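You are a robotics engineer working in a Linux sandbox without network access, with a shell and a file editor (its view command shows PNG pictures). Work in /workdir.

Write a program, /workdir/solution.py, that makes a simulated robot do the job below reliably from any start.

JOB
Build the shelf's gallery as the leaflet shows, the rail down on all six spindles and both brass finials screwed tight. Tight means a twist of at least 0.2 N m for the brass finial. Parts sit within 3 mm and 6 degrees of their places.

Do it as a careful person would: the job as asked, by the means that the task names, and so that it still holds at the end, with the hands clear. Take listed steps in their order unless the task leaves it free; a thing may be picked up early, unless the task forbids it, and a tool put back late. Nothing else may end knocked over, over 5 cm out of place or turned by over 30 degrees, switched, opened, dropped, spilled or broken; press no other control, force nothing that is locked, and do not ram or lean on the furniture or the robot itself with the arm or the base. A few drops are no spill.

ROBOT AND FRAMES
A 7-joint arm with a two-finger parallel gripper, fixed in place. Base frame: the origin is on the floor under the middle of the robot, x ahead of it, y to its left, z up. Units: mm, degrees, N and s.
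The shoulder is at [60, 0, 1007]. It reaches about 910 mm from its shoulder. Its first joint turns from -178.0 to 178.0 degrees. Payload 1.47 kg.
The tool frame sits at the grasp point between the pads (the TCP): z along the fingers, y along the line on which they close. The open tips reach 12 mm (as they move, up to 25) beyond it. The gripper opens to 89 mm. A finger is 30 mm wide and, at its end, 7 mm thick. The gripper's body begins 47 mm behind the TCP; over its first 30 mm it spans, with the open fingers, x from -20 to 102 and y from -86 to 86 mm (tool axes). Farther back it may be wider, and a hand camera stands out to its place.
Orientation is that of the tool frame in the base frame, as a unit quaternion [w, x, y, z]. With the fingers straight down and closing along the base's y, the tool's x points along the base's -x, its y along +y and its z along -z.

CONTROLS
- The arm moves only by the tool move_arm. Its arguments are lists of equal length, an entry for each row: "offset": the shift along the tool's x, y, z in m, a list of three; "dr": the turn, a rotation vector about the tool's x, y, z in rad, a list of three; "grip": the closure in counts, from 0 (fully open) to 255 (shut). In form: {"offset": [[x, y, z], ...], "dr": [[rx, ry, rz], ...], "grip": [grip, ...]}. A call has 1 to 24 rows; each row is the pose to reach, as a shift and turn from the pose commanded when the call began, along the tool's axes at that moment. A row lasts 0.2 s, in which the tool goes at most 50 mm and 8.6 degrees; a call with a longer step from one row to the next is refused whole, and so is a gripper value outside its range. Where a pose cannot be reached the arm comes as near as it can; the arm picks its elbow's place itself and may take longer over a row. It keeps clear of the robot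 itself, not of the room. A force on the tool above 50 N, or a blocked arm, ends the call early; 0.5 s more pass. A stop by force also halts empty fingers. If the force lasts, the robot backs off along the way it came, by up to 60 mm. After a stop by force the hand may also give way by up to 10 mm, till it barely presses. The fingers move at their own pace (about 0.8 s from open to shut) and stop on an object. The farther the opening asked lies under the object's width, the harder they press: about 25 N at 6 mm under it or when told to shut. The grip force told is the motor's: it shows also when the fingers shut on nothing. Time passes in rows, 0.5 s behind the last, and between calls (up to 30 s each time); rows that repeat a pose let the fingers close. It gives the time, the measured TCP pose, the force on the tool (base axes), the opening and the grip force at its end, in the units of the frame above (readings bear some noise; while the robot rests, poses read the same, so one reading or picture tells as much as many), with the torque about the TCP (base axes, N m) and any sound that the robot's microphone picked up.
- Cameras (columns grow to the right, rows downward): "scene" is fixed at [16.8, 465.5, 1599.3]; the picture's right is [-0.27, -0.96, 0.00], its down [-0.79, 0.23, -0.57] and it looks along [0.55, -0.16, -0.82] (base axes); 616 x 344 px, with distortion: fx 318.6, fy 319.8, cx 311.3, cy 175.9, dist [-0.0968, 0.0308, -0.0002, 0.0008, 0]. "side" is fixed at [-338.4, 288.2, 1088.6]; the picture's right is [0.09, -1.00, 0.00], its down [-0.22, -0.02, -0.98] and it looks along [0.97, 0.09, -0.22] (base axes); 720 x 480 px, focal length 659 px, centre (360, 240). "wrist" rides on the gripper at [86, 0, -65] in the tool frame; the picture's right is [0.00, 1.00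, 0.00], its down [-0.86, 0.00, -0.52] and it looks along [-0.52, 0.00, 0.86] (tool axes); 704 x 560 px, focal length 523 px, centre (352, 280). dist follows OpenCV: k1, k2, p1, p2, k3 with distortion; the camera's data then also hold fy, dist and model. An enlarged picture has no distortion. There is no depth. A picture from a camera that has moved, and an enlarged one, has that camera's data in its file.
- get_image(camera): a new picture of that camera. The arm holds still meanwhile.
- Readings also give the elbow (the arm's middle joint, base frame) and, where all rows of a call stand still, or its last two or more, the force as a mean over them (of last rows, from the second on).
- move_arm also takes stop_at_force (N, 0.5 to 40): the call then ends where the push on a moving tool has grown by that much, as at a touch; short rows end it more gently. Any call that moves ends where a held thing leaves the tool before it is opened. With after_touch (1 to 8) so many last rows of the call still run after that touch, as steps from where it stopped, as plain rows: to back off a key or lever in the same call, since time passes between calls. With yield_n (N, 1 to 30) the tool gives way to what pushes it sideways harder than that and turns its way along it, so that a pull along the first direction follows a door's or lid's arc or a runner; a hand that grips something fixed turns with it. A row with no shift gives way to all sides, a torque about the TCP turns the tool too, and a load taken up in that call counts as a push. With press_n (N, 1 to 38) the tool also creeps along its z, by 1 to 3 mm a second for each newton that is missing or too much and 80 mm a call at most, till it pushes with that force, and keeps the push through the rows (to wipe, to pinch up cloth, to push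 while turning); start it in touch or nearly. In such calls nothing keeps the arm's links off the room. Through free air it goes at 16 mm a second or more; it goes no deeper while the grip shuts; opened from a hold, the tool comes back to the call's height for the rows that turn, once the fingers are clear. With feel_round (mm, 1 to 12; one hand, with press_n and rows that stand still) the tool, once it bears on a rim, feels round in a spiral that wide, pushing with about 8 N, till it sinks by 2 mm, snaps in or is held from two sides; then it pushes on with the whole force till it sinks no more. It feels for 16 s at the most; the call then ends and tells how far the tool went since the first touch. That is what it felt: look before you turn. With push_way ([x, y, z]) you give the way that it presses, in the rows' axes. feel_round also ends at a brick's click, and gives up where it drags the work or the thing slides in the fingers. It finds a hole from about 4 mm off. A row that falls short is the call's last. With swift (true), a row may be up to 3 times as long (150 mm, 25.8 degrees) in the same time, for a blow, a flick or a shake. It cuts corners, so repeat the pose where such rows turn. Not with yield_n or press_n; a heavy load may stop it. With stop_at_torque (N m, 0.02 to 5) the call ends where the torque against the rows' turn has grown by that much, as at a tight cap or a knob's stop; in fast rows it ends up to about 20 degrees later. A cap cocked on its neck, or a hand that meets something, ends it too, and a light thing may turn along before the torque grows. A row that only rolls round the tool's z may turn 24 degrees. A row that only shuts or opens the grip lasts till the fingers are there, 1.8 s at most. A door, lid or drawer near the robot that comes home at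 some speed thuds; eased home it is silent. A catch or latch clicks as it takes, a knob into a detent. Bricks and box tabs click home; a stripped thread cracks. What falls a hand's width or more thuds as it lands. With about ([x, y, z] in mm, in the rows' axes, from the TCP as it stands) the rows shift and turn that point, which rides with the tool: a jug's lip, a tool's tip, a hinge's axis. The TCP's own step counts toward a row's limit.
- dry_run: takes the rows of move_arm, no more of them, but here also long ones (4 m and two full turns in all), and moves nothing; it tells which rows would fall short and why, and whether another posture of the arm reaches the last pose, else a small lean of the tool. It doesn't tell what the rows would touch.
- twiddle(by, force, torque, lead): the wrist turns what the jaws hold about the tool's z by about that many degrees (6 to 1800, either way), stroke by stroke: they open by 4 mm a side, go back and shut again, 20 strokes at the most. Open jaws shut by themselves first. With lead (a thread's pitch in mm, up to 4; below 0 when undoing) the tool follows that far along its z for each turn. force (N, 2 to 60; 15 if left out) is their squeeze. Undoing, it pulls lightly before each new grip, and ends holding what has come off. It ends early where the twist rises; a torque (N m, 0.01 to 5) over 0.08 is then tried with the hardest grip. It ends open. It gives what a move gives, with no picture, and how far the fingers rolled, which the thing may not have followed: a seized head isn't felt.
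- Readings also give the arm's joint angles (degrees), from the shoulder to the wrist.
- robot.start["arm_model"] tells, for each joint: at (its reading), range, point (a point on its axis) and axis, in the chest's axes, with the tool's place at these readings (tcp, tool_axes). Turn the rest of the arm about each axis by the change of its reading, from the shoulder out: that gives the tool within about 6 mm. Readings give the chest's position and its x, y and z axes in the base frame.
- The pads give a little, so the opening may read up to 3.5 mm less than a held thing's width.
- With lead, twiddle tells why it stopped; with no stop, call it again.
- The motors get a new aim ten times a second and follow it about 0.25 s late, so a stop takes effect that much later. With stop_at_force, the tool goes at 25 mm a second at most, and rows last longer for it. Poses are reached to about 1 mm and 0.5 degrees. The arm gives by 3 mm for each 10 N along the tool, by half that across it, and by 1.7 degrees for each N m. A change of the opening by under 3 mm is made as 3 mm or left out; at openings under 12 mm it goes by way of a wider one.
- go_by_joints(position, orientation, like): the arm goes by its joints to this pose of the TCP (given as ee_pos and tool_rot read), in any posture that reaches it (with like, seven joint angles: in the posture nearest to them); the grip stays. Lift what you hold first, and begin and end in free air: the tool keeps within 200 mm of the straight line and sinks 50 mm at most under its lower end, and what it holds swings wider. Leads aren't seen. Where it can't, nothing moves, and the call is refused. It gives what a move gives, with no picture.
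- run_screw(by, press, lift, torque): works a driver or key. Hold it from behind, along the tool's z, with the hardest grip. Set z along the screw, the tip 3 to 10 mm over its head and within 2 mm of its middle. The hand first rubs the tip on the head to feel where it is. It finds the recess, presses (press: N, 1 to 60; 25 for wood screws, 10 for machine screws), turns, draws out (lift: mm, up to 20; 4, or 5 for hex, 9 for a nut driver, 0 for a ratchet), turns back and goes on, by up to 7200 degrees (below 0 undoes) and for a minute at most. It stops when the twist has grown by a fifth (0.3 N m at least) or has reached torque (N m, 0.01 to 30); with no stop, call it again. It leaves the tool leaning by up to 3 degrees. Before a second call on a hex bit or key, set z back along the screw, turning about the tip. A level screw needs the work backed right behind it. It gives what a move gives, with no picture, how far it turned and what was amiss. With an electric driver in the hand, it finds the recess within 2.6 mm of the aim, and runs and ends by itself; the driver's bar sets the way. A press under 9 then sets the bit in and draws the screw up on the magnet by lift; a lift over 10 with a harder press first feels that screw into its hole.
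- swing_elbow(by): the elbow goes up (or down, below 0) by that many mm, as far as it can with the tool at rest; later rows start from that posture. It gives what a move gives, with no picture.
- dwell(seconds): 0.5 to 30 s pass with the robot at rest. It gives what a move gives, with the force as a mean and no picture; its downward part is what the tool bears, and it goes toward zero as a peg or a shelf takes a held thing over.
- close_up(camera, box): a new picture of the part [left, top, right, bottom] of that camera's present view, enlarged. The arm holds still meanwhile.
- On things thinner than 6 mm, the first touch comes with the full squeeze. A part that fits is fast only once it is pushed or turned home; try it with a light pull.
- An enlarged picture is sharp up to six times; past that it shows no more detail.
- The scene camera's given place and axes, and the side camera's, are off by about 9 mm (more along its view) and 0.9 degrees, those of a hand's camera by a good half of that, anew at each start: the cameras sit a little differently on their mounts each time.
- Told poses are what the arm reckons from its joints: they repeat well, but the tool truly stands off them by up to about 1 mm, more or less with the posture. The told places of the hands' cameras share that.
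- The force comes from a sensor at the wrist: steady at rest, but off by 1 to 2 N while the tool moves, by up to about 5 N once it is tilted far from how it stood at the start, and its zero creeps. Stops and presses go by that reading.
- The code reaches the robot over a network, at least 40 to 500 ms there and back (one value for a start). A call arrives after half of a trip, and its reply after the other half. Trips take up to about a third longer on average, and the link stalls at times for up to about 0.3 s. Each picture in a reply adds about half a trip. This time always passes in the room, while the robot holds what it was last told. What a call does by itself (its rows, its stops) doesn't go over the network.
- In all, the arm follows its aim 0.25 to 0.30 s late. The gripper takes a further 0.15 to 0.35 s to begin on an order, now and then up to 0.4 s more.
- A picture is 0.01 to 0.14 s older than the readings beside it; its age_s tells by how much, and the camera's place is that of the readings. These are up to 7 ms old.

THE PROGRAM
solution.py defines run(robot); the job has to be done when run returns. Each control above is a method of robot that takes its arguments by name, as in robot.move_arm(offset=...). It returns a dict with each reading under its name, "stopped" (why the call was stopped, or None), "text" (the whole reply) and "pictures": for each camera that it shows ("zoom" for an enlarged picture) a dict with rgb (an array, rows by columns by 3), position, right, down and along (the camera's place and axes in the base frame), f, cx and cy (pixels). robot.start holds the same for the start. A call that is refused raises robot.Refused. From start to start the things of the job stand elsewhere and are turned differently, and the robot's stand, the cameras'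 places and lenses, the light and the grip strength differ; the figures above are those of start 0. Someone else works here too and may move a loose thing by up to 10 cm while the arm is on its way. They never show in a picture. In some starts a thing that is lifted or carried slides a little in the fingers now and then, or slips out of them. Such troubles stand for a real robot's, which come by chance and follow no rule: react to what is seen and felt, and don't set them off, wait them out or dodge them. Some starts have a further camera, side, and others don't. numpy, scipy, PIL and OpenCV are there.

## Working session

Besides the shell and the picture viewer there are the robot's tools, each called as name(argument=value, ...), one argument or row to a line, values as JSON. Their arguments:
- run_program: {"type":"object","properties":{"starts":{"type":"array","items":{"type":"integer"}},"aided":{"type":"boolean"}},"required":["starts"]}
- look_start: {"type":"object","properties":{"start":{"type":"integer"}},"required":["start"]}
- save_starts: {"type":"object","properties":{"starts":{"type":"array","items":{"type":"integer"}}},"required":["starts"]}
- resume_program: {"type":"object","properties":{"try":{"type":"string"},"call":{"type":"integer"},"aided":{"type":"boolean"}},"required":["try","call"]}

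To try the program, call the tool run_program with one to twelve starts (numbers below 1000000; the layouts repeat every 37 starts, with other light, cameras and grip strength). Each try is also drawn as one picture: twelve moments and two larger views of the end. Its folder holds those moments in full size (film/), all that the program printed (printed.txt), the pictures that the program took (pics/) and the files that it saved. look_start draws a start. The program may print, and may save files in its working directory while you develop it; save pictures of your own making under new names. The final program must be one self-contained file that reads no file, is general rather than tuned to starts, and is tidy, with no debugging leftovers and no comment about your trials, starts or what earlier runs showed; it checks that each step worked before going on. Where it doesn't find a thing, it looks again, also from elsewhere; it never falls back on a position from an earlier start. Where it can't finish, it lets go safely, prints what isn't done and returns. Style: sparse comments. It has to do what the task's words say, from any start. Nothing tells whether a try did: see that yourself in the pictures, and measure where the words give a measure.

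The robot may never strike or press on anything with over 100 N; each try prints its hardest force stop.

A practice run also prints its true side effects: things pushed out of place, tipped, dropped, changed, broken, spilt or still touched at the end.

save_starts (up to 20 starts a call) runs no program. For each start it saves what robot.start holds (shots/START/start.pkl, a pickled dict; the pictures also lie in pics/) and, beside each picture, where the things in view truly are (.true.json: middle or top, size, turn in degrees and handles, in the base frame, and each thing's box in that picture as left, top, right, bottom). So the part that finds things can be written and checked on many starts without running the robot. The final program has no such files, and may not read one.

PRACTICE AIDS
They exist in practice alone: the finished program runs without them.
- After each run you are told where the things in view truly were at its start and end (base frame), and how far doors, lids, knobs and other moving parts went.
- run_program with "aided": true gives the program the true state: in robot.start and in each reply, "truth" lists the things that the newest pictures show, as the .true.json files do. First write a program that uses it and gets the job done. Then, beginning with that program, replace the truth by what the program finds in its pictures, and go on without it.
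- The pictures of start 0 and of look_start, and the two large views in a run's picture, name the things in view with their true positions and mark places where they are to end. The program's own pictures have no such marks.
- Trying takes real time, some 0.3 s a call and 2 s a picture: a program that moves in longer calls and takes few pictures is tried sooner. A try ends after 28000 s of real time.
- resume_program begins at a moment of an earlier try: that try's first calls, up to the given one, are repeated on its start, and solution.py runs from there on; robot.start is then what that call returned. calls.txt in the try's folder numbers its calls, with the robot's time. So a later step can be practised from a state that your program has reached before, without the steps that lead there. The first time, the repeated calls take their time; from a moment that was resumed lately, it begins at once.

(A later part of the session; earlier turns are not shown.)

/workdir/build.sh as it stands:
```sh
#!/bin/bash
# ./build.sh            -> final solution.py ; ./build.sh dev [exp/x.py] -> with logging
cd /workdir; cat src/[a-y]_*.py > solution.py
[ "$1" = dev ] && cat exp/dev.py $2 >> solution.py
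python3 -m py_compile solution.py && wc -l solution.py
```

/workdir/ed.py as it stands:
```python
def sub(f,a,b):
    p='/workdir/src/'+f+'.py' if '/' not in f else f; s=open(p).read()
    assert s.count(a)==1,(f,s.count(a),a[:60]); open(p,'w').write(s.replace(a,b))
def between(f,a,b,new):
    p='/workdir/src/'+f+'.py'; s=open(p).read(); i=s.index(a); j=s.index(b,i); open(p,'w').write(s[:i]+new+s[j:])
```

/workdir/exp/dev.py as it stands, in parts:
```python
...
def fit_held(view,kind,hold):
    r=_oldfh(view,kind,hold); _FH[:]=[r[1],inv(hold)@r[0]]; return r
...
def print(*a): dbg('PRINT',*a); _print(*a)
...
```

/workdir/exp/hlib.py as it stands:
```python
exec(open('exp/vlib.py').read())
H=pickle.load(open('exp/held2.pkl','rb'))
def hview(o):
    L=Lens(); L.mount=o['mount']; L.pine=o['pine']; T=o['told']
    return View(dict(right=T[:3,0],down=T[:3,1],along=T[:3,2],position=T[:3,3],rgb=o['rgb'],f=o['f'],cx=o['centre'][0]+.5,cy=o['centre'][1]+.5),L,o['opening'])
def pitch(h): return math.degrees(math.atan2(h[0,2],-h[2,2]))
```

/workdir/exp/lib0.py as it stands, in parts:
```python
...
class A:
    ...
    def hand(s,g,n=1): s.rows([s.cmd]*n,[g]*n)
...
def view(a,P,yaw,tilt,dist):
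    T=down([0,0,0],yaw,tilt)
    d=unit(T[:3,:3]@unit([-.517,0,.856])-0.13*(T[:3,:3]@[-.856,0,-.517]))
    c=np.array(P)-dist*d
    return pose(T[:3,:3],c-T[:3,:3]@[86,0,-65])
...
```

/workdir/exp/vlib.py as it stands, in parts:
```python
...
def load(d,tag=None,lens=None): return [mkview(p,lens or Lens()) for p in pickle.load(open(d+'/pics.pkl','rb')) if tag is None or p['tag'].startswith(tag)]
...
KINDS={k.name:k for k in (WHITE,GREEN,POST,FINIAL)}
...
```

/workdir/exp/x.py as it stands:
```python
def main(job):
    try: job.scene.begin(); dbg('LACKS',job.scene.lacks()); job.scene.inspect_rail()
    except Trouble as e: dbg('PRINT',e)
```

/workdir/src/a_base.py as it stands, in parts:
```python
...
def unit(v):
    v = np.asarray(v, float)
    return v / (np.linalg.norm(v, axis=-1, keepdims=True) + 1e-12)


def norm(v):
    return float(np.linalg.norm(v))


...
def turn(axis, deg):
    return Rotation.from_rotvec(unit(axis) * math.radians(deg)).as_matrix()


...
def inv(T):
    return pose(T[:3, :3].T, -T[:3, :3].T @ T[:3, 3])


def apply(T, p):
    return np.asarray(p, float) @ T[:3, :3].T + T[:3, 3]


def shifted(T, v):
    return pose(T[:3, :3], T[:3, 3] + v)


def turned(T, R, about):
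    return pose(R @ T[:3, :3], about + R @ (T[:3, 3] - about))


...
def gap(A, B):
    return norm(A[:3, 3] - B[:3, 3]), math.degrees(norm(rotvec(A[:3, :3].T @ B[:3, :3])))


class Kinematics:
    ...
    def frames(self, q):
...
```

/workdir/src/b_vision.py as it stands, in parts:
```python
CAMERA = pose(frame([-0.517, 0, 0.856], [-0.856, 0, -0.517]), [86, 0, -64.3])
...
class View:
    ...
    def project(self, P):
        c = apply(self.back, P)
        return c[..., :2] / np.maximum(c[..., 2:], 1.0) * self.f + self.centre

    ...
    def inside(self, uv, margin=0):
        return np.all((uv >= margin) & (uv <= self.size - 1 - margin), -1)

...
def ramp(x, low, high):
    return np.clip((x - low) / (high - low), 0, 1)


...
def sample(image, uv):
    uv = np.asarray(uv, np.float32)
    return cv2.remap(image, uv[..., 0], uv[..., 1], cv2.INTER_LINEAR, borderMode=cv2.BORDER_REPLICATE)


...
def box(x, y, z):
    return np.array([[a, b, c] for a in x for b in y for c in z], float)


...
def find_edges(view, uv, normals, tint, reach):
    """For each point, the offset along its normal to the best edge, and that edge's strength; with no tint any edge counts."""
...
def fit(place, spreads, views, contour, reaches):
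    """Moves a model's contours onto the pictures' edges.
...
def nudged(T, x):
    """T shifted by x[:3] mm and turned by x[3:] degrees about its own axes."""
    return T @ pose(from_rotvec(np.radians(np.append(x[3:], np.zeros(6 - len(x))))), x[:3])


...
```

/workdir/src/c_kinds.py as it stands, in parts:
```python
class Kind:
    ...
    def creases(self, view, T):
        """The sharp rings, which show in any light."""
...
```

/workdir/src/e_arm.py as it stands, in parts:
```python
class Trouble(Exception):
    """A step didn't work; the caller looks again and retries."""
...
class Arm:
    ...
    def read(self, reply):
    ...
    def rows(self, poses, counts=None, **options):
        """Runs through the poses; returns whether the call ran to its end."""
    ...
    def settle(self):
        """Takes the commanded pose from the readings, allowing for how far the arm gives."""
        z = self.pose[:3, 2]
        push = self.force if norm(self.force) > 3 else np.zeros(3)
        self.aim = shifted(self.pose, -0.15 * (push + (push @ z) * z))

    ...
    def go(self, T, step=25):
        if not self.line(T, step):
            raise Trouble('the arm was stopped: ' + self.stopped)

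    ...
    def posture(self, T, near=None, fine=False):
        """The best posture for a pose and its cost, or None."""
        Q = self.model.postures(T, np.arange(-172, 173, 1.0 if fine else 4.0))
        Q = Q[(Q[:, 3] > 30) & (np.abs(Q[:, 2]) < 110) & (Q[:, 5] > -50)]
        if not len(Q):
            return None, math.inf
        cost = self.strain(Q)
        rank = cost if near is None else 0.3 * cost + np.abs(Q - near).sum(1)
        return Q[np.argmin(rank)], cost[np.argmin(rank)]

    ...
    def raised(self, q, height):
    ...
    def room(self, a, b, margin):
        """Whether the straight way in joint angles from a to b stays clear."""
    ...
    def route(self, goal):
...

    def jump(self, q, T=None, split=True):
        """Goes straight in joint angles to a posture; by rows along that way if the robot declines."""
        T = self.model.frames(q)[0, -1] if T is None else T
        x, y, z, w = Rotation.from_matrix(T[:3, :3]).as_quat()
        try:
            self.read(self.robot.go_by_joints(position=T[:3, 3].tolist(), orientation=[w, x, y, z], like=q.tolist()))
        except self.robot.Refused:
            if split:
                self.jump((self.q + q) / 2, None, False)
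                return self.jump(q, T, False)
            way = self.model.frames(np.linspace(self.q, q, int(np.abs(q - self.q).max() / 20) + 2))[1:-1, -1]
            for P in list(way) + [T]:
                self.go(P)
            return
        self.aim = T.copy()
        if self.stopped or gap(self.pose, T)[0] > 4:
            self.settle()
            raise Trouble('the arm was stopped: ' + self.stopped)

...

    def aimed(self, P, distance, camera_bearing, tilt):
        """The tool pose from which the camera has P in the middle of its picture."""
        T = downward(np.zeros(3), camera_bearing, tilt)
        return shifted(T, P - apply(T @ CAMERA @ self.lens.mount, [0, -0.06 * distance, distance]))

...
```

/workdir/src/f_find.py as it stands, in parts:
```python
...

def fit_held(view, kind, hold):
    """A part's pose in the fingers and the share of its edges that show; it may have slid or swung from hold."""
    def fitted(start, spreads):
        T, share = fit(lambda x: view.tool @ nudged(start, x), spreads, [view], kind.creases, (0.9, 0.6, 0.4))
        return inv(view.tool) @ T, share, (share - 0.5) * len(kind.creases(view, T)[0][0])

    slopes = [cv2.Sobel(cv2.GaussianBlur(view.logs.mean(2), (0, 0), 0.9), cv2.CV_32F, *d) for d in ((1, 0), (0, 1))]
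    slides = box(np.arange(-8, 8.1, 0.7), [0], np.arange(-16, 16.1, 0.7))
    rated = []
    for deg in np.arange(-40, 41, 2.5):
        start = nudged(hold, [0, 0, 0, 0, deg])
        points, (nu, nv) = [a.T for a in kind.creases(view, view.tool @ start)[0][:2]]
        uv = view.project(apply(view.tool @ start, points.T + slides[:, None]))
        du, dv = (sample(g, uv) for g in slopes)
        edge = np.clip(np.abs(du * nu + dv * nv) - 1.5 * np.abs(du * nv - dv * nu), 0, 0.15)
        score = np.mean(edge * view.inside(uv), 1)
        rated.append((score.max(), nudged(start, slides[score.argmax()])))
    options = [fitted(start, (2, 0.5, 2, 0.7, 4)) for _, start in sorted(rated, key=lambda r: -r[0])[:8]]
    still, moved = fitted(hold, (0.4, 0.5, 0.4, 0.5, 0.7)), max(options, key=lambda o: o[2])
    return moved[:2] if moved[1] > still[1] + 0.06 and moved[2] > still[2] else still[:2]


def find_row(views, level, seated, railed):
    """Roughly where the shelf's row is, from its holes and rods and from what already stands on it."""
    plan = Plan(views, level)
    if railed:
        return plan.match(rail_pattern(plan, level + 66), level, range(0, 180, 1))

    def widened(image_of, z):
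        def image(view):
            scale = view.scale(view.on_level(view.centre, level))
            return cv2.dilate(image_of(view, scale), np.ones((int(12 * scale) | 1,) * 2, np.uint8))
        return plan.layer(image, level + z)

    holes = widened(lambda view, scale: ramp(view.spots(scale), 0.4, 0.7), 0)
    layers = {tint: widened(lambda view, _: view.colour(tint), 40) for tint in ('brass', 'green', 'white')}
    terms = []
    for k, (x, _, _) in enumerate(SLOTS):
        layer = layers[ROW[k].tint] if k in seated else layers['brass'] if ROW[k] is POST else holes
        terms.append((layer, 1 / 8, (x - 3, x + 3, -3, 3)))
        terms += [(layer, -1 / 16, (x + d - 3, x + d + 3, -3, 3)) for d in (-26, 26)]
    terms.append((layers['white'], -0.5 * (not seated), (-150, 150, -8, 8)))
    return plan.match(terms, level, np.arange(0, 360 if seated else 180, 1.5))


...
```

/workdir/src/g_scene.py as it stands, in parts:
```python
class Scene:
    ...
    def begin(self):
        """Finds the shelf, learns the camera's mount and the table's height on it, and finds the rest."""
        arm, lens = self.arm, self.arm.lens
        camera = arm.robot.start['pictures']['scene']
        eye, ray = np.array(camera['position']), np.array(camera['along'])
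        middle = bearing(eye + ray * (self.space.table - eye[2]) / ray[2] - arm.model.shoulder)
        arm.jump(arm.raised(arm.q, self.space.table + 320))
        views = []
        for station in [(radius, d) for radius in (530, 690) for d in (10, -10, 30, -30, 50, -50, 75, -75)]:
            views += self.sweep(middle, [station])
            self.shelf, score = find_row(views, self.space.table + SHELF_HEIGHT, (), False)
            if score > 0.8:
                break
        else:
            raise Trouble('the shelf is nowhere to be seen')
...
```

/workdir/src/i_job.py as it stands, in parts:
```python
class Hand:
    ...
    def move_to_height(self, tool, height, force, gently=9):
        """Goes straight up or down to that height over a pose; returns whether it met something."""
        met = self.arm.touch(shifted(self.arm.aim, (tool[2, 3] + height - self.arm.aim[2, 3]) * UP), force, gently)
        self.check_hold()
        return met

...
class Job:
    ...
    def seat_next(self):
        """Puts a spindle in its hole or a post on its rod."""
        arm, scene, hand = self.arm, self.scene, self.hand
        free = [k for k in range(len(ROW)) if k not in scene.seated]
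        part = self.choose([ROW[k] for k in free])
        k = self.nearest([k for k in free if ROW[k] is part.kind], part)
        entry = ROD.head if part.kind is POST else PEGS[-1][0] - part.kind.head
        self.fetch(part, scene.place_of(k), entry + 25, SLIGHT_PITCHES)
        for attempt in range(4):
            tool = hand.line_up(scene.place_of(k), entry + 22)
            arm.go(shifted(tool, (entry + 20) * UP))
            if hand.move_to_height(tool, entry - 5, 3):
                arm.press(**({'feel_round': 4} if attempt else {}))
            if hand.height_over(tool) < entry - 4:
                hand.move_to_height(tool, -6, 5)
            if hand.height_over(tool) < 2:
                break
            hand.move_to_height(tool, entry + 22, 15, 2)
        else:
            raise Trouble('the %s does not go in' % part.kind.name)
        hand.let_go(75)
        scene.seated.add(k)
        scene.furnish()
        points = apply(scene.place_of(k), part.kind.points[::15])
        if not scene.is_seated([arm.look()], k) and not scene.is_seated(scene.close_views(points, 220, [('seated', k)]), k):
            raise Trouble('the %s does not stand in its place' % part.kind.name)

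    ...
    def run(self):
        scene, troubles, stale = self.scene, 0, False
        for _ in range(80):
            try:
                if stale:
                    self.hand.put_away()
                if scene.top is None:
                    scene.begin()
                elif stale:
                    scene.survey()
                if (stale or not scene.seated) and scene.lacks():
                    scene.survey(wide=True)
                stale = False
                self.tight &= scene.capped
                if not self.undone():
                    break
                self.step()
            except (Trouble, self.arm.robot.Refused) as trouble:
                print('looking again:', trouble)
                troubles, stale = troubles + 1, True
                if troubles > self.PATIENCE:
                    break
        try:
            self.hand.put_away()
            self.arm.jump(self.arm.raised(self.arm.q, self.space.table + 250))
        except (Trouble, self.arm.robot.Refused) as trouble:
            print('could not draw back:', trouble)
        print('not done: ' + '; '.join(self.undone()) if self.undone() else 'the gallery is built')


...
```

```bash
cd /workdir && cat > exp/t1.py <<'E'
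exec(open('exp/hlib.py').read())
for o in H:
    if 'start50' not in o['d'] or o['kind']=='finial' or o['n'] in (178,184,190,420,426,432): continue
    v=hview(o); K=KINDS[o['kind']]; hold=o['hold']
    e=apply(inv(v.tool),o['truth']['centre'])
    h,share=fit_held(v,K,hold)
    print(o['n'],K.name,'plan',hold[:3,3],'true',e,o['truth']['tilt'],'fit',h[:3,3],'%.1f %.2f'%(pitch(h),share))
    ray=unit(h[:3,3]-CAMERA[:3,3])
    for t in (-8,-4,0,4):
        g=shifted(h,t*ray); g=turned(g,turn([0,1,0],0),g[:3,3])
        best=max((fit(lambda x: v.tool @ nudged(g, x+[0,0,0,0,dd]), (6,.5,6,.7,8), [v], K.creases, (0.9,0.6, 0.4,0.4,0.4,0.4)) for dd in (-3,0,3)),key=lambda r:r[1])
        g=inv(v.tool)@best[0]; print('     ',t,g[:3,3],'%.1f %.2f'%(pitch(g),best[1]))
E
python3 exp/t1.py
```

```text
55 white spindle plan [-0.08  0.02 16.51] true [-2.59  0.21 17.2 ] 1 fit [-2.23 -0.55 16.58] -0.3 0.90
      -8 [-2.11 -0.55 16.47] -0.2 0.90
      -4 [-2.22 -0.55 16.57] -0.3 0.90
      0 [-2.34 -0.55 16.68] -0.4 0.90
      4 [-2.46 -0.55 16.8 ] -0.5 0.90
79 white spindle plan [ 0.06  0.13 16.21] true [-2.41  0.26 17.73] 0 fit [-0.67 -0.56 15.62] 11.9 0.81
      -8 [-1.32 -0.58 16.22] 11.7 0.82
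      -4 [-1.39 -0.58 16.29] 11.6 0.81
      0 [-1.4  -0.58 16.3 ] 11.6 0.82
      4 [-1.5  -0.58 16.39] 11.6 0.81
101 green spindle plan [ 0.16 -0.17 16.45] true [-0.15  0.28 18.43] 0 fit [ 0.29 -0.54 16.67] -0.2 0.88
      -8 [-0.19 -0.54 17.15] -0.5 0.87
      -4 [-0.27 -0.54 17.23] -0.6 0.87
      0 [-0.37 -0.54 17.33] -0.7 0.87
      4 [-0.47 -0.54 17.42] -0.7 0.86
124 white spindle plan [ 0.06 -0.1  16.95] true [-0.82  0.08 18.37] 0 fit [ 0.25 -0.57 17.23] -0.3 0.87
      -8 [-0.02 -0.57 17.5 ] -0.5 0.85
      -4 [-0.06 -0.57 17.54] -0.6 0.85
      0 [-0.12 -0.57 17.6 ] -0.6 0.85
      4 [-0.2  -0.57 17.67] -0.7 0.85
146 white spindle plan [ 0.18 -0.14 16.  ] true [-1.01 -0.73 17.25] 0 fit [ 0.26 -0.55 16.13] -0.2 0.84
      -8 [-0.09 -0.56 16.47] -0.4 0.87
      -4 [-0.22 -0.56 16.59] -0.5 0.87
      0 [-0.35 -0.56 16.72] -0.6 0.87
      4 [-0.48 -0.57 16.85] -0.7 0.87
170 green spindle plan [-0.01  0.3  16.27] true [-2.45 -0.26 16.41] 0 fit [-4.82 -0.44 18.88] 9.7 0.77
      -8 [-1.01 -0.54 15.18] 11.6 0.85
      -4 [-1.14 -0.55 15.31] 11.5 0.83
      0 [-1.29 -0.55 15.46] 11.5 0.84
      4 [-1.4  -0.56 15.57] 11.4 0.82
172 green spindle plan [-4.82 -0.44 18.88] true [-2.71 -0.24 15.54] 2 fit [-4.66 -0.53 18.78] 9.9 0.83
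      -8 [-1.17 -0.55 15.35] 11.5 0.87
      -4 [-1.32 -0.55 15.5 ] 11.5 0.87
      0 [-1.44 -0.55 15.62] 11.4 0.87
      4 [-1.56 -0.54 15.74] 11.3 0.86
325 green spindle plan [11.04 -0.26 22.05] true [ 9.43 -0.22 22.68] 0 fit [10.2  -0.48 22.08] 60.1 0.95
      -8 [ 9.52 -0.46 22.75] 60.3 0.94
      -4 [ 9.5  -0.46 22.77] 60.3 0.92
      0 [ 9.49 -0.47 22.78] 60.3 0.94
      4 [ 9.47 -0.47 22.8 ] 60.3 0.92
381 post plan [-0.7   0.62 16.4 ] true [-4.89  0.28 18.56] 0 fit [ 1.36 -0.3  11.84] 2.9 0.76
      -8 [-2.85 -0.59 16.28] 0.0 0.88
      -4 [-3.28 -0.59 16.73] -0.3 0.89
      0 [-3.39 -0.59 16.84] -0.4 0.89
      4 [-3.5  -0.58 16.96] -0.5 0.89
383 post plan [ 1.36 -0.3  11.84] true [-5.45  1.05 15.72] 4 fit [-5.29 -0.56 15.92] -1.7 0.89
      -8 [-5.03 -0.57 15.65] -1.5 0.89
      -4 [-5.06 -0.57 15.69] -1.5 0.89
      0 [-5.08 -0.57 15.72] -1.6 0.89
      4 [-5.13 -0.57 15.76] -1.6 0.89
385 post plan [-5.29 -0.56 15.92] true [-5.47  0.15 15.87] 1 fit [-5.24 -0.59 15.89] -1.7 0.89
      -8 [-4.89 -0.59 15.53] -1.4 0.87
      -4 [-4.95 -0.59 15.58] -1.4 0.88
      0 [-4.89 -0.6  15.52] -1.4 0.88
      4 [-5.09 -0.59 15.73] -1.5 0.89
391 post plan [-5.24 -0.59 15.89] true [-5.23  0.   15.39] 1 fit [-5.23 -0.61 15.88] -1.6 0.88
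      -8 [-5.08 -0.6  15.73] -1.5 0.88
      -4 [-5.05 -0.61 15.7 ] -1.5 0.88
      0 [-5.09 -0.61 15.74] -1.5 0.88
      4 [-5.22 -0.61 15.87] -1.6 0.88
412 post plan [-0.48 -0.53 16.18] true [-1.99  0.63 18.37] 0 fit [-4.17 -0.61 20.71] 20.7 0.81
      -8 [-1.01 -0.54 17.28] 21.6 0.74
      -4 [-2.72 -0.56 19.15] 21.1 0.83
      0 [-2.96 -0.56 19.41] 21.0 0.82
      4 [-3.11 -0.57 19.58] 21.0 0.82
414 post plan [-4.17 -0.61 20.71] true [-1.31 -0.17 18.16] 2 fit [-3.96 -0.59 20.52] 20.7 0.79
      -8 [ 1.53 -0.48 14.47] 22.4 0.72
      -4 [-1.34 -0.51 17.64] 21.5 0.73
      0 [-3.23 -0.58 19.74] 20.9 0.78
      4 [-3.23 -0.58 19.74] 20.9 0.79
476 post plan [-0.2   0.22 15.96] true [-1.71 -0.27 17.49] 0 fit [-0.93 -0.54 15.4 ] -0.0 0.88
      -8 [-1.12 -0.56 15.6 ] -0.2 0.87
      -4 [-1.19 -0.56 15.67] -0.2 0.87
      0 [-1.22 -0.56 15.71] -0.2 0.87
      4 [-1.27 -0.56 15.77] -0.3 0.87
```

```bash
cd /workdir && cat > exp/t1.py <<'E'
exec(open('exp/hlib.py').read())
from multiprocessing import Pool
def cands(view,kind,hold):
    slopes = [cv2.Sobel(cv2.GaussianBlur(view.logs.mean(2), (0, 0), 0.9), cv2.CV_32F, *d) for d in ((1, 0), (0, 1))]
    slides = box(np.arange(-8, 8.1, 0.7), [0], np.arange(-16, 16.1, 0.7))
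    rated = []
    for deg in np.arange(-40, 41, 2.5):
        start = nudged(hold, [0, 0, 0, 0, deg])
        points, (nu, nv) = [a.T for a in kind.creases(view, view.tool @ start)[0][:2]]
        uv = view.project(apply(view.tool @ start, points.T + slides[:, None]))
        du, dv = (sample(g, uv) for g in slopes)
        edge = np.clip(np.abs(du * nu + dv * nv) - 1.5 * np.abs(du * nv - dv * nu), 0, 0.15)
        score = np.mean(edge * view.inside(uv), 1)
        rated.append((score.max(), nudged(start, slides[score.argmax()])))
    return [s for _,s in sorted(rated, key=lambda r: -r[0])[:8]]
def work(i):
    o=H[i]; view=hview(o); kind=KINDS[o['kind']]; hold=o['hold']
    def fitted(start, spreads, reaches):
        T, share = fit(lambda x: view.tool @ nudged(start, x), spreads, [view], kind.creases, reaches)
        return inv(view.tool) @ T, share, (share - 0.5) * len(kind.creases(view, T)[0][0])
    C=cands(view,kind,hold); r3=(0.9,0.6,0.4); r6=(0.9,0.6,0.4,0.4,0.4)
    return dict(still=fitted(hold,(0.4, 0.5, 0.4, 0.5, 0.7),r3),old=[fitted(s,(2, 0.5, 2, 0.7, 4),r3) for s in C],new=[fitted(s,(6,.5,6,.7,8),r6) for s in C+[hold]],tool=view.tool)
with Pool(2) as p: res=p.map(work,range(len(H)))
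pickle.dump(res,open('exp/held3.pkl','wb'))
E
time OMP_NUM_THREADS=1 python3 exp/t1.py
cat > exp/t2.py <<'E'
exec(open('exp/hlib.py').read())
res=pickle.load(open('exp/held3.pkl','rb'))
import collections
def mid(o,r,h):
    K=KINDS[o['kind']]; P=apply(r['tool']@h,K.points); return (P.min(0)+P.max(0))/2
B=collections.defaultdict(list)
for o,r in zip(H,res):
    if o['kind']!='finial': B[o['d']].append(o['truth']['centre']-mid(o,r,r['still'][0]))
B={d:np.median(b,0) for d,b in B.items()}
def err(o,r,h): return norm(o['truth']['centre']-mid(o,r,h)-B.get(o['d'],0))
def rule(key,m=0.06,pen=0):
    def f(o,r):
        moved=max(r[key],key=lambda c:c[2]-pen*gap(c[0],o['hold'])[0]); still=r['still']
        return moved if moved[1]>still[1]+m and moved[2]>still[2] else still
    return f
for name,f in dict(still=lambda o,r:r['still'],old=rule('old'),new=rule('new'),new4=rule('new',.04),new8=rule('new',.08),new10=rule('new',.1),pen=rule('new',.06,1),pen2=rule('new',.08,2)).items():
    E=np.array([err(o,r,f(o,r)[0]) for o,r in zip(H,res)]); fin=np.array([o['kind']=='finial' for o in H])
    print(name,[(np.median(E[m]).round(2),(E[m]>2).sum(),(E[m]>3).sum(),(E[m]>5).sum()) for m in (~fin,fin)])
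f=rule('new')
for o,r in zip(H,res):
    c=f(o,r)
    if err(o,r,c[0])>2.5: print(o['d'],o['n'],o['kind'],'plan',o['hold'][:3,3],'%.0f'%pitch(o['hold']),'fit',c[0][:3,3],'%.0f sh %.2f still %.2f err %.1f stillerr %.1f best %.1f'%(pitch(c[0]),c[1],r['still'][1],err(o,r,c[0]),err(o,r,r['still'][0]),min(err(o,r,x[0]) for x in r['new'])))
E
python3 exp/t2.py | sed 's/np.float64//g; s/np.int64//g'
```

```text
still [((0.81), (19), (14), (3)), ((1.3), (14), (6), (0))]
old [((0.81), (18), (15), (3)), ((1.25), (15), (7), (1))]
new [((0.8), (15), (13), (4)), ((1.28), (16), (9), (1))]
new4 [((0.78), (13), (11), (4)), ((1.35), (17), (9), (1))]
new8 [((0.78), (13), (12), (3)), ((1.25), (16), (8), (0))]
new10 [((0.78), (13), (12), (3)), ((1.25), (14), (7), (0))]
pen [((0.8), (13), (12), (4)), ((1.26), (15), (9), (1))]
pen2 [((0.79), (11), (11), (3)), ((1.25), (15), (8), (0))]
runs/024_start0 374 finial plan [-5.96 -0.33 17.82] -42 fit [-6.3   0.41 19.22] -41 sh 0.81 still 0.72 err 2.7 stillerr 1.6 best 2.4
runs/024_start5 305 finial plan [-6.67  0.07 18.06] -36 fit [-7.53 -0.31 19.43] -35 sh 0.85 still 0.68 err 3.1 stillerr 1.5 best 0.4
runs/025_start1 282 post plan [-4.8  -0.1  12.04] 51 fit [-4.79 -0.13 12.06] 51 sh 0.96 still 0.96 err 7.0 stillerr 7.0 best 0.4
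runs/025_start1 289 post plan [-4.79 -0.13 12.06] 51 fit [-4.76 -0.17 12.2 ] 51 sh 0.94 still 0.94 err 6.8 stillerr 6.8 best 0.6
runs/025_start12 493 finial plan [-5.97 -0.65 18.58] -30 fit [-8.33 -0.33 17.86] -29 sh 0.90 still 0.47 err 3.6 stillerr 3.0 best 3.4
runs/025_start12 512 finial plan [ 0.45  0.02 16.17] -0 fit [-2.65 -0.3  17.15] -1 sh 0.77 still 0.36 err 3.0 stillerr 1.3 best 1.2
runs/025_start12 518 finial plan [-2.47 -0.28 16.91] -1 fit [-2.47 -0.29 16.93] -0 sh 0.73 still 0.73 err 3.1 stillerr 3.1 best 1.0
runs/025_start24 291 finial plan [-8.74  0.21 20.44] 120 fit [-8.49 -0.3  21.02] 120 sh 0.85 still 0.85 err 3.6 stillerr 3.6 best 3.7
runs/025_start24 313 finial plan [-6.46  0.18 18.52] -36 fit [-7.72 -0.29 21.49] -37 sh 0.81 still 0.57 err 3.6 stillerr 0.5 best 1.4
runs/025_start7 330 finial plan [-9.33  0.53 21.45] 143 fit [-13.41   0.46  24.01] 146 sh 0.59 still 0.52 err 7.3 stillerr 3.5 best 2.5
runs/025_start7 352 finial plan [-8.6   0.15 19.82] -42 fit [-9.71 -0.38 22.63] -41 sh 0.74 still 0.68 err 3.9 stillerr 1.0 best 1.0
runs/029_start40 287 finial plan [-6.28 -0.06 18.29] -42 fit [-7.29 -0.04 19.52] -39 sh 0.80 still 0.67 err 3.0 stillerr 1.7 best 2.4
runs/029_start45 336 finial plan [-5.73  0.52 17.97] -42 fit [-2.69 -0.14 15.56] -38 sh 0.80 still 0.37 err 2.6 stillerr 1.5 best 2.0
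runs/029_start45 474 finial plan [-5.96 -0.02 18.76] -48 fit [-8.87  0.13 21.5 ] -45 sh 0.78 still 0.69 err 4.8 stillerr 1.5 best 1.2
runs/029_start50 172 green spindle plan [-4.82 -0.44 18.88] 10 fit [-4.66 -0.53 18.78] 10 sh 0.83 still 0.83 err 4.7 stillerr 4.7 best 1.0
runs/029_start50 178 green spindle plan [-4.66 -0.53 18.78] 10 fit [-4.62 -0.53 18.72] 11 sh 0.82 still 0.82 err 4.4 stillerr 4.4 best 0.5
runs/029_start50 184 green spindle plan [-4.62 -0.53 18.72] 11 fit [-4.58 -0.56 18.68] 12 sh 0.82 still 0.82 err 4.9 stillerr 4.9 best 0.5
runs/029_start50 190 green spindle plan [-4.58 -0.56 18.68] 12 fit [-4.49 -0.54 18.55] 12 sh 0.83 still 0.83 err 3.7 stillerr 3.7 best 0.6
runs/029_start50 381 post plan [-0.7   0.62 16.4 ] 0 fit [ 3.29 -0.24  9.82] 4 sh 0.72 still 0.43 err 11.3 stillerr 4.1 best 2.6
runs/029_start50 412 post plan [-0.48 -0.53 16.18] 22 fit [-3.03 -0.57 19.5 ] 21 sh 0.81 still 0.75 err 2.5 stillerr 1.8 best 0.6
runs/029_start50 414 post plan [-4.17 -0.61 20.71] 21 fit [-3.96 -0.59 20.52] 21 sh 0.79 still 0.79 err 4.5 stillerr 4.5 best 0.7
runs/029_start50 420 post plan [-3.96 -0.59 20.52] 21 fit [-3.9  -0.55 20.43] 21 sh 0.74 still 0.74 err 4.2 stillerr 4.2 best 0.8
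runs/029_start50 426 post plan [-3.9  -0.55 20.43] 21 fit [-3.8  -0.57 20.37] 22 sh 0.75 still 0.75 err 4.0 stillerr 4.0 best 0.6
runs/029_start50 432 post plan [-3.8  -0.57 20.37] 22 fit [-3.66 -0.62 20.26] 22 sh 0.74 still 0.74 err 4.2 stillerr 4.2 best 1.2
runs/029_start52 103 green spindle plan [-0.1   0.05 16.14] -0 fit [-2.09 -0.74 17.28] -2 sh 0.87 still 0.71 err 3.1 stillerr 0.8 best 1.5
runs/029_start52 175 post plan [ 0.26  0.56 16.09] 22 fit [-5.41 -0.43 23.02] 20 sh 0.67 still 0.59 err 9.1 stillerr 0.5 best 2.8
real	1m22.388s
user	2m33.118s
sys	0m7.002s
```

```bash
cd /workdir && cat > exp/t1.py <<'E'
exec(open('exp/hlib.py').read())
from multiprocessing import Pool
def cands(view,kind,hold):
    slopes = [cv2.Sobel(cv2.GaussianBlur(view.logs.mean(2), (0, 0), 0.9), cv2.CV_32F, *d) for d in ((1, 0), (0, 1))]
    slides = box(np.arange(-8, 8.1, 0.7), [0], np.arange(-16, 16.1, 0.7))
    rated = []
    for deg in np.arange(-40, 41, 2.5):
        start = nudged(hold, [0, 0, 0, 0, deg])
        points, (nu, nv) = [a.T for a in kind.creases(view, view.tool @ start)[0][:2]]
        uv = view.project(apply(view.tool @ start, points.T + slides[:, None]))
        du, dv = (sample(g, uv) for g in slopes)
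        edge = np.clip(np.abs(du * nu + dv * nv) - 1.5 * np.abs(du * nv - dv * nu), 0, 0.15)
        score = np.mean(edge * view.inside(uv), 1)
        rated.append((score.max(), nudged(start, slides[score.argmax()])))
    return [s for _,s in sorted(rated, key=lambda r: -r[0])[:8]],[r[1] for r in rated[15:18]]
def work(i):
    o=H[i]; view=hview(o); kind=KINDS[o['kind']]; hold=o['hold']
    def fitted(start, spreads, reaches):
        T, share = fit(lambda x: view.tool @ nudged(start, x), spreads, [view], kind.creases, reaches)
        pts,nr,_=kind.creases(view,T)[0]; off,st=find_edges(view,view.project(apply(T,pts)),nr,None,2.0)
        return inv(view.tool) @ T, share, (share - 0.5) * len(pts), np.mean(np.exp(-0.5*(off/0.8)**2)*ramp(st,0.01,0.05)),len(pts)
    C,Z=cands(view,kind,hold); r3=(0.9,0.6,0.4); r6=(0.9,0.6,0.4,0.4,0.4)
    return dict(still=fitted(hold,(0.4, 0.5, 0.4, 0.5, 0.7),r3),old=[fitted(s,(2, 0.5, 2, 0.7, 4),r3) for s in C],new=[fitted(s,(6,.5,6,.7,8),r6) for s in C+[hold]],tool=view.tool,
      slid=[fitted(s,(2,.5,2,.5,0.7),r3) for s in [Z[1],hold]], near=[fitted(s,(2,.5,2,.5,2),r3) for s in Z+[hold]])
with Pool(2) as p: res=p.map(work,range(len(H)))
pickle.dump(res,open('exp/held3.pkl','wb'))
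E
time OMP_NUM_THREADS=1 python3 exp/t1.py
cat > exp/t2.py <<'E'
exec(open('exp/hlib.py').read())
res=pickle.load(open('exp/held3.pkl','rb'))
import collections
def mid(o,r,h):
    K=KINDS[o['kind']]; P=apply(r['tool']@h,K.points); return (P.min(0)+P.max(0))/2
B=collections.defaultdict(list)
for o,r in zip(H,res):
    if o['kind']!='finial': B[o['d']].append(o['truth']['centre']-mid(o,r,r['still'][0]))
B={d:np.median(b,0) for d,b in B.items()}
def err(o,r,h): return norm(o['truth']['centre']-mid(o,r,h)-B.get(o['d'],0))
for o,r in zip(H,res):
    for k in ('old','new','slid','near'): r[k]=[c+(gap(c[0],o['hold']),err(o,r,c[0])) for c in r[k]]
    c=r['still']; r['still']=[c+(gap(c[0],o['hold']),err(o,r,c[0]))]
def rule(keys,m,a,b):
    def f(r):
        return max([c for k in keys for c in r[k]],key=lambda c:c[m]*min(1,c[4]/r['still'][0][4])**0.5-a*math.log(1+(c[5][0]/1.5)**2)-b*math.log(1+(c[5][1]/1.5)**2))
    return f
fin=np.array([o['kind']=='finial' for o in H]); rows=[]
for keys in (['still','old'],['still','slid','old'],['still','slid','new'],['still','near','old'],['still','slid','near','old','new']):
  for m in (1,3):
    for a in (0,.01,.02,.04):
      for b in (0,.01,.02,.04):
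        f=rule(keys,m,a,b); E=np.array([f(r)[6] for r in res])
        rows.append((np.minimum(E,6).__pow__(2).mean(),keys,m,a,b,[(np.median(E[k]).round(2),(E[k]>2).sum(),(E[k]>3).sum(),(E[k]>5).sum()) for k in (~fin,fin)]))
for r in sorted(rows,key=lambda r:r[0])[:25]: print(*r)
E
python3 exp/t2.py | sed 's/np.float64//g; s/np.int64//g'
```

```text
1.7960314608784298 ['still', 'slid', 'near', 'old', 'new'] 3 0.01 0.01 [((0.82), (10), (2), (0)), ((1.31), (21), (5), (1))]
1.7994157934488626 ['still', 'slid', 'new'] 3 0.01 0.01 [((0.84), (8), (2), (0)), ((1.36), (19), (6), (1))]
1.8091622394341682 ['still', 'slid', 'near', 'old', 'new'] 3 0.02 0.01 [((0.81), (10), (4), (0)), ((1.3), (19), (5), (1))]
1.8198012592717465 ['still', 'slid', 'near', 'old', 'new'] 3 0.02 0 [((0.82), (11), (4), (0)), ((1.3), (17), (5), (1))]
1.8633793161530372 ['still', 'slid', 'old'] 3 0.01 0.01 [((0.85), (13), (4), (0)), ((1.29), (20), (5), (1))]
1.8655747283209514 ['still', 'slid', 'near', 'old', 'new'] 3 0.04 0 [((0.76), (13), (8), (1)), ((1.3), (16), (5), (0))]
1.8720622617709355 ['still', 'slid', 'new'] 3 0.01 0.02 [((0.84), (8), (3), (1)), ((1.35), (19), (5), (1))]
1.886813863581235 ['still', 'slid', 'new'] 3 0.02 0.01 [((0.8), (9), (5), (0)), ((1.36), (20), (6), (1))]
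1.9029428833894086 ['still', 'slid', 'new'] 3 0.01 0.04 [((0.81), (9), (6), (2)), ((1.35), (18), (4), (0))]
1.9050083084135263 ['still', 'slid', 'near', 'old', 'new'] 3 0.01 0 [((0.85), (11), (3), (1)), ((1.32), (20), (5), (1))]
1.9093020269767937 ['still', 'near', 'old'] 3 0.01 0.01 [((0.85), (14), (3), (0)), ((1.29), (20), (6), (1))]
1.9117539759068969 ['still', 'slid', 'old'] 3 0.01 0 [((0.85), (15), (4), (0)), ((1.29), (19), (7), (1))]
1.916521785698711 ['still', 'near', 'old'] 3 0.02 0 [((0.83), (14), (5), (0)), ((1.27), (19), (6), (1))]
1.9224037133338623 ['still', 'slid', 'near', 'old', 'new'] 3 0.01 0.02 [((0.83), (11), (3), (1)), ((1.32), (21), (5), (1))]
1.9225493703205956 ['still', 'near', 'old'] 3 0.02 0.01 [((0.83), (14), (5), (0)), ((1.27), (19), (6), (1))]
1.9250018059784044 ['still', 'slid', 'near', 'old', 'new'] 3 0 0.02 [((0.88), (10), (2), (1)), ((1.33), (21), (5), (1))]
1.9289327691145608 ['still', 'slid', 'old'] 3 0.02 0.01 [((0.82), (14), (6), (0)), ((1.3), (20), (6), (1))]
1.9303647124273124 ['still', 'slid', 'new'] 3 0.02 0 [((0.81), (10), (5), (0)), ((1.38), (21), (7), (1))]
1.9320274154219412 ['still', 'slid', 'near', 'old', 'new'] 3 0.01 0.04 [((0.81), (12), (5), (2)), ((1.32), (19), (5), (0))]
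1.938383810956686 ['still', 'near', 'old'] 3 0.01 0 [((0.86), (16), (3), (0)), ((1.29), (19), (7), (1))]
1.9395403428235787 ['still', 'slid', 'old'] 3 0.02 0 [((0.83), (14), (6), (0)), ((1.3), (20), (6), (1))]
1.9405564994895705 ['still', 'slid', 'near', 'old', 'new'] 1 0.02 0.02 [((0.85), (13), (7), (2)), ((1.26), (14), (5), (0))]
1.9457655093089672 ['still', 'slid', 'old'] 3 0.04 0 [((0.78), (16), (10), (1)), ((1.26), (18), (4), (0))]
1.9510613326532265 ['still', 'slid', 'old'] 3 0 0.02 [((0.86), (14), (4), (0)), ((1.34), (23), (7), (1))]
1.9628310861256777 ['still', 'slid', 'new'] 3 0 0.02 [((0.87), (9), (3), (1)), ((1.41), (20), (5), (1))]
real	1m26.939s
user	2m43.389s
sys	0m6.295s
```

```bash
cd /workdir && cat ed.py && python3 - <<'E'
from ed import *
s=open('src/f_find.py').read()
a=s.index('def fit_held(view'); b=s.index('def find_row(')
new='''def fit_held(view, kind, hold):
    """A part's pose in the fingers and the share of its edges that show; it may have slid or swung from hold."""
    expected = len(kind.creases(view, view.tool @ hold)[0][0])

    def fitted(start, spreads, reaches=(0.9, 0.6, 0.4)):
        T, share = fit(lambda x: view.tool @ nudged(start, x), spreads, [view], kind.creases, reaches)
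        (points, normals, _), found = kind.creases(view, T)[0], inv(view.tool) @ T
        if len(points) < 12:
            return -math.inf, found, 0.0
        offset, strength = find_edges(view, view.project(apply(T, points)), normals, None, 2.0)
        match = np.mean(np.exp(-0.8 * offset ** 2) * ramp(strength, 0.01, 0.05)) * math.sqrt(len(points) / max(len(points), expected))
        return match - 0.012 * np.log1p(np.square(gap(found, hold)) / 2.25).sum(), found, share

    slopes = [cv2.Sobel(cv2.GaussianBlur(view.logs.mean(2), (0, 0), 0.9), cv2.CV_32F, *d) for d in ((1, 0), (0, 1))]
    slides = box(np.arange(-8, 8.1, 0.7), [0], np.arange(-16, 16.1, 0.7))

    def best_slide(deg):
        start = nudged(hold, [0, 0, 0, 0, deg])
        points, normals, _ = kind.creases(view, view.tool @ start)[0]
        if len(points) < 12:
            return 0.0, start
        uv, (nu, nv) = view.project(apply(view.tool @ start, points + slides[:, None])), normals.T
        du, dv = (sample(g, uv) for g in slopes)
        edge = np.clip(np.abs(du * nu + dv * nv) - 1.5 * np.abs(du * nv - dv * nu), 0, 0.15)
        score = np.mean(edge * view.inside(uv), 1)
        return score.max(), nudged(start, slides[score.argmax()])

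    swung = [start for _, start in sorted(map(best_slide, np.arange(-40, 41, 2.5)), key=lambda r: -r[0])[:8]]
    options = [fitted(hold, (0.4, 0.5, 0.4, 0.5, 0.7))] + [fitted(start, (2, 0.5, 2, 0.5, 0.7)) for start in (hold, best_slide(0)[1])]
    options += [fitted(start, (6, 0.5, 6, 0.7, 8), (0.9, 0.6, 0.4, 0.4, 0.4)) for start in [hold] + swung]
    return max(options, key=lambda o: o[0])[1:]


'''
open('src/f_find.py','w').write(s[:a]+new+s[b:])
E
cat > exp/t3.py <<'E'
exec(open('exp/hlib.py').read())
from multiprocessing import Pool
import collections
def work(i):
    o=H[i]; v=hview(o); t=time.time(); h,s=fit_held(v,KINDS[o['kind']],o['hold']); return h,s,v.tool,time.time()-t
with Pool(2) as p: res=p.map(work,range(len(H)))
def mid(o,r):
    K=KINDS[o['kind']]; P=apply(r[2]@r[0],K.points); return (P.min(0)+P.max(0))/2
B=collections.defaultdict(list)
for o,r in zip(H,res):
    if o['kind']!='finial': B[o['d']].append(o['truth']['centre']-mid(o,r))
B={d:np.median(b,0) for d,b in B.items()}
E=np.array([norm(o['truth']['centre']-mid(o,r)-B.get(o['d'],0)) for o,r in zip(H,res)]); fin=np.array([o['kind']=='finial' for o in H])
print([(np.median(E[k]).round(2),(E[k]>2).sum(),(E[k]>3).sum(),(E[k]>5).sum()) for k in (~fin,fin)],np.mean([r[3] for r in res]))
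for o,r,e in zip(H,res,E):
    if e>3 or max(np.divide(gap(r[0],o['hold']),(4,6)))>1: print(o['d'],o['n'],o['kind'],o['hold'][:3,3],'%.0f'%pitch(o['hold']),r[0][:3,3],'%.0f'%pitch(r[0]),'%.2f err %.1f'%(r[1],e))
E
OMP_NUM_THREADS=1 python3 exp/t3.py
```

```text
def sub(f,a,b):
    p='/workdir/src/'+f+'.py' if '/' not in f else f; s=open(p).read()
    assert s.count(a)==1,(f,s.count(a),a[:60]); open(p,'w').write(s.replace(a,b))
def between(f,a,b,new):
    p='/workdir/src/'+f+'.py'; s=open(p).read(); i=s.index(a); j=s.index(b,i); open(p,'w').write(s[:i]+new+s[j:])
[(np.float64(0.61), np.int64(5), np.int64(0), np.int64(0)), (np.float64(1.22), np.int64(18), np.int64(5), np.int64(1))] 0.5374041356121583
runs/025_start1 282 post [-4.8  -0.1  12.04] 51 [ 0.16 -0.32 16.58] 36 0.93 err 0.2
runs/025_start1 289 post [-4.79 -0.13 12.06] 51 [ 0.2 -0.3 16.7] 36 0.93 err 0.4
runs/025_start12 493 finial [-5.97 -0.65 18.58] -30 [-8.33 -0.33 17.86] -29 0.90 err 3.4
runs/025_start24 291 finial [-8.74  0.21 20.44] 120 [-8.73 -0.3  21.21] 120 0.86 err 3.8
runs/025_start7 330 finial [-9.33  0.53 21.45] 143 [-13.41   0.46  24.01] 146 0.59 err 6.9
runs/029_start45 336 finial [-5.73  0.52 17.97] -42 [-2.69 -0.14 15.56] -38 0.80 err 3.0
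runs/029_start50 172 green spindle [-4.82 -0.44 18.88] 10 [-1.92 -0.54 16.09] 11 0.86 err 0.9
runs/029_start50 383 post [ 1.36 -0.3  11.84] 3 [-5.03 -0.57 15.66] -2 0.89 err 1.2
runs/029_start51 325 finial [-5.82 -0.1  17.4 ] -36 [-7.41  0.03 18.71] -37 0.79 err 3.1
```

```bash
cd /workdir && python3 - <<'E'
from ed import *
between('e_arm','    def jump(self','    def aimed(','''    def by_joints(self, q, T=None):
        """Goes straight in joint angles to a posture; returns False if the robot declines."""
        T = self.model.frames(q)[0, -1] if T is None else T
        x, y, z, w = Rotation.from_matrix(T[:3, :3]).as_quat()
        try:
            self.read(self.robot.go_by_joints(position=T[:3, 3].tolist(), orientation=[w, x, y, z], like=q.tolist()))
        except self.robot.Refused:
            return False
        self.aim = T.copy()
        if self.stopped or gap(self.pose, T)[0] > 4:
            self.settle()
            raise Trouble('the arm was stopped: ' + self.stopped)
        return True

    def leg(self, a, b, T=None):
        """Goes from posture a to b; where the joints can't, the tool takes the same way by rows."""
        if np.abs(self.q - a).max() < 10 or self.room(self.q, b, 12):
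            if self.by_joints(b, T) or self.by_joints((self.q + b) / 2) and self.by_joints(b, T):
                return
            a = self.q
        way = list(self.model.frames(np.linspace(a, b, int(np.abs(b - a).max() / 20) + 2))[1:, -1])
        for P in way if T is None else way[:-1] + [T]:
            self.go(P)

    def rise(self, height):
        self.leg(self.q, self.raised(self.q, self.space.table + height))

    def travel(self, T):
        """Goes to a pose through free air, over the things on the table."""
        goal, _ = self.posture(T, fine=True)
        if goal is None:
            raise Trouble('out of reach')
        last = self.q
        for q in self.route(goal)[:-1]:
            if np.abs(q - last).max() > 1 and np.abs(q - goal).max() > 1e-6:
                self.leg(last, q)
                last = q
        self.leg(last, goal, T)

''')
sub('e_arm',"(np.abs(Q[:, 2]) < 110) & (Q[:, 5] > -50)","(np.abs(Q[:, 2]) < 110) & (np.abs(Q[:, 4]) < 120) & (Q[:, 5] > -50)")
sub('g_scene',"arm.jump(arm.raised(arm.q, self.space.table + 320))","arm.rise(320)")
sub('i_job',"self.arm.jump(self.arm.raised(self.arm.q, self.space.table + 250))","self.arm.rise(250)")
sub('i_job',"if hand.move_to_height(tool, entry - 5, 3):\n","if hand.move_to_height(tool, entry - 5, 3) or attempt:\n")
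E
grep -n "jump" src/*.py exp/dev.py resume.py; ./build.sh dev
```

```text
2210 solution.py
```

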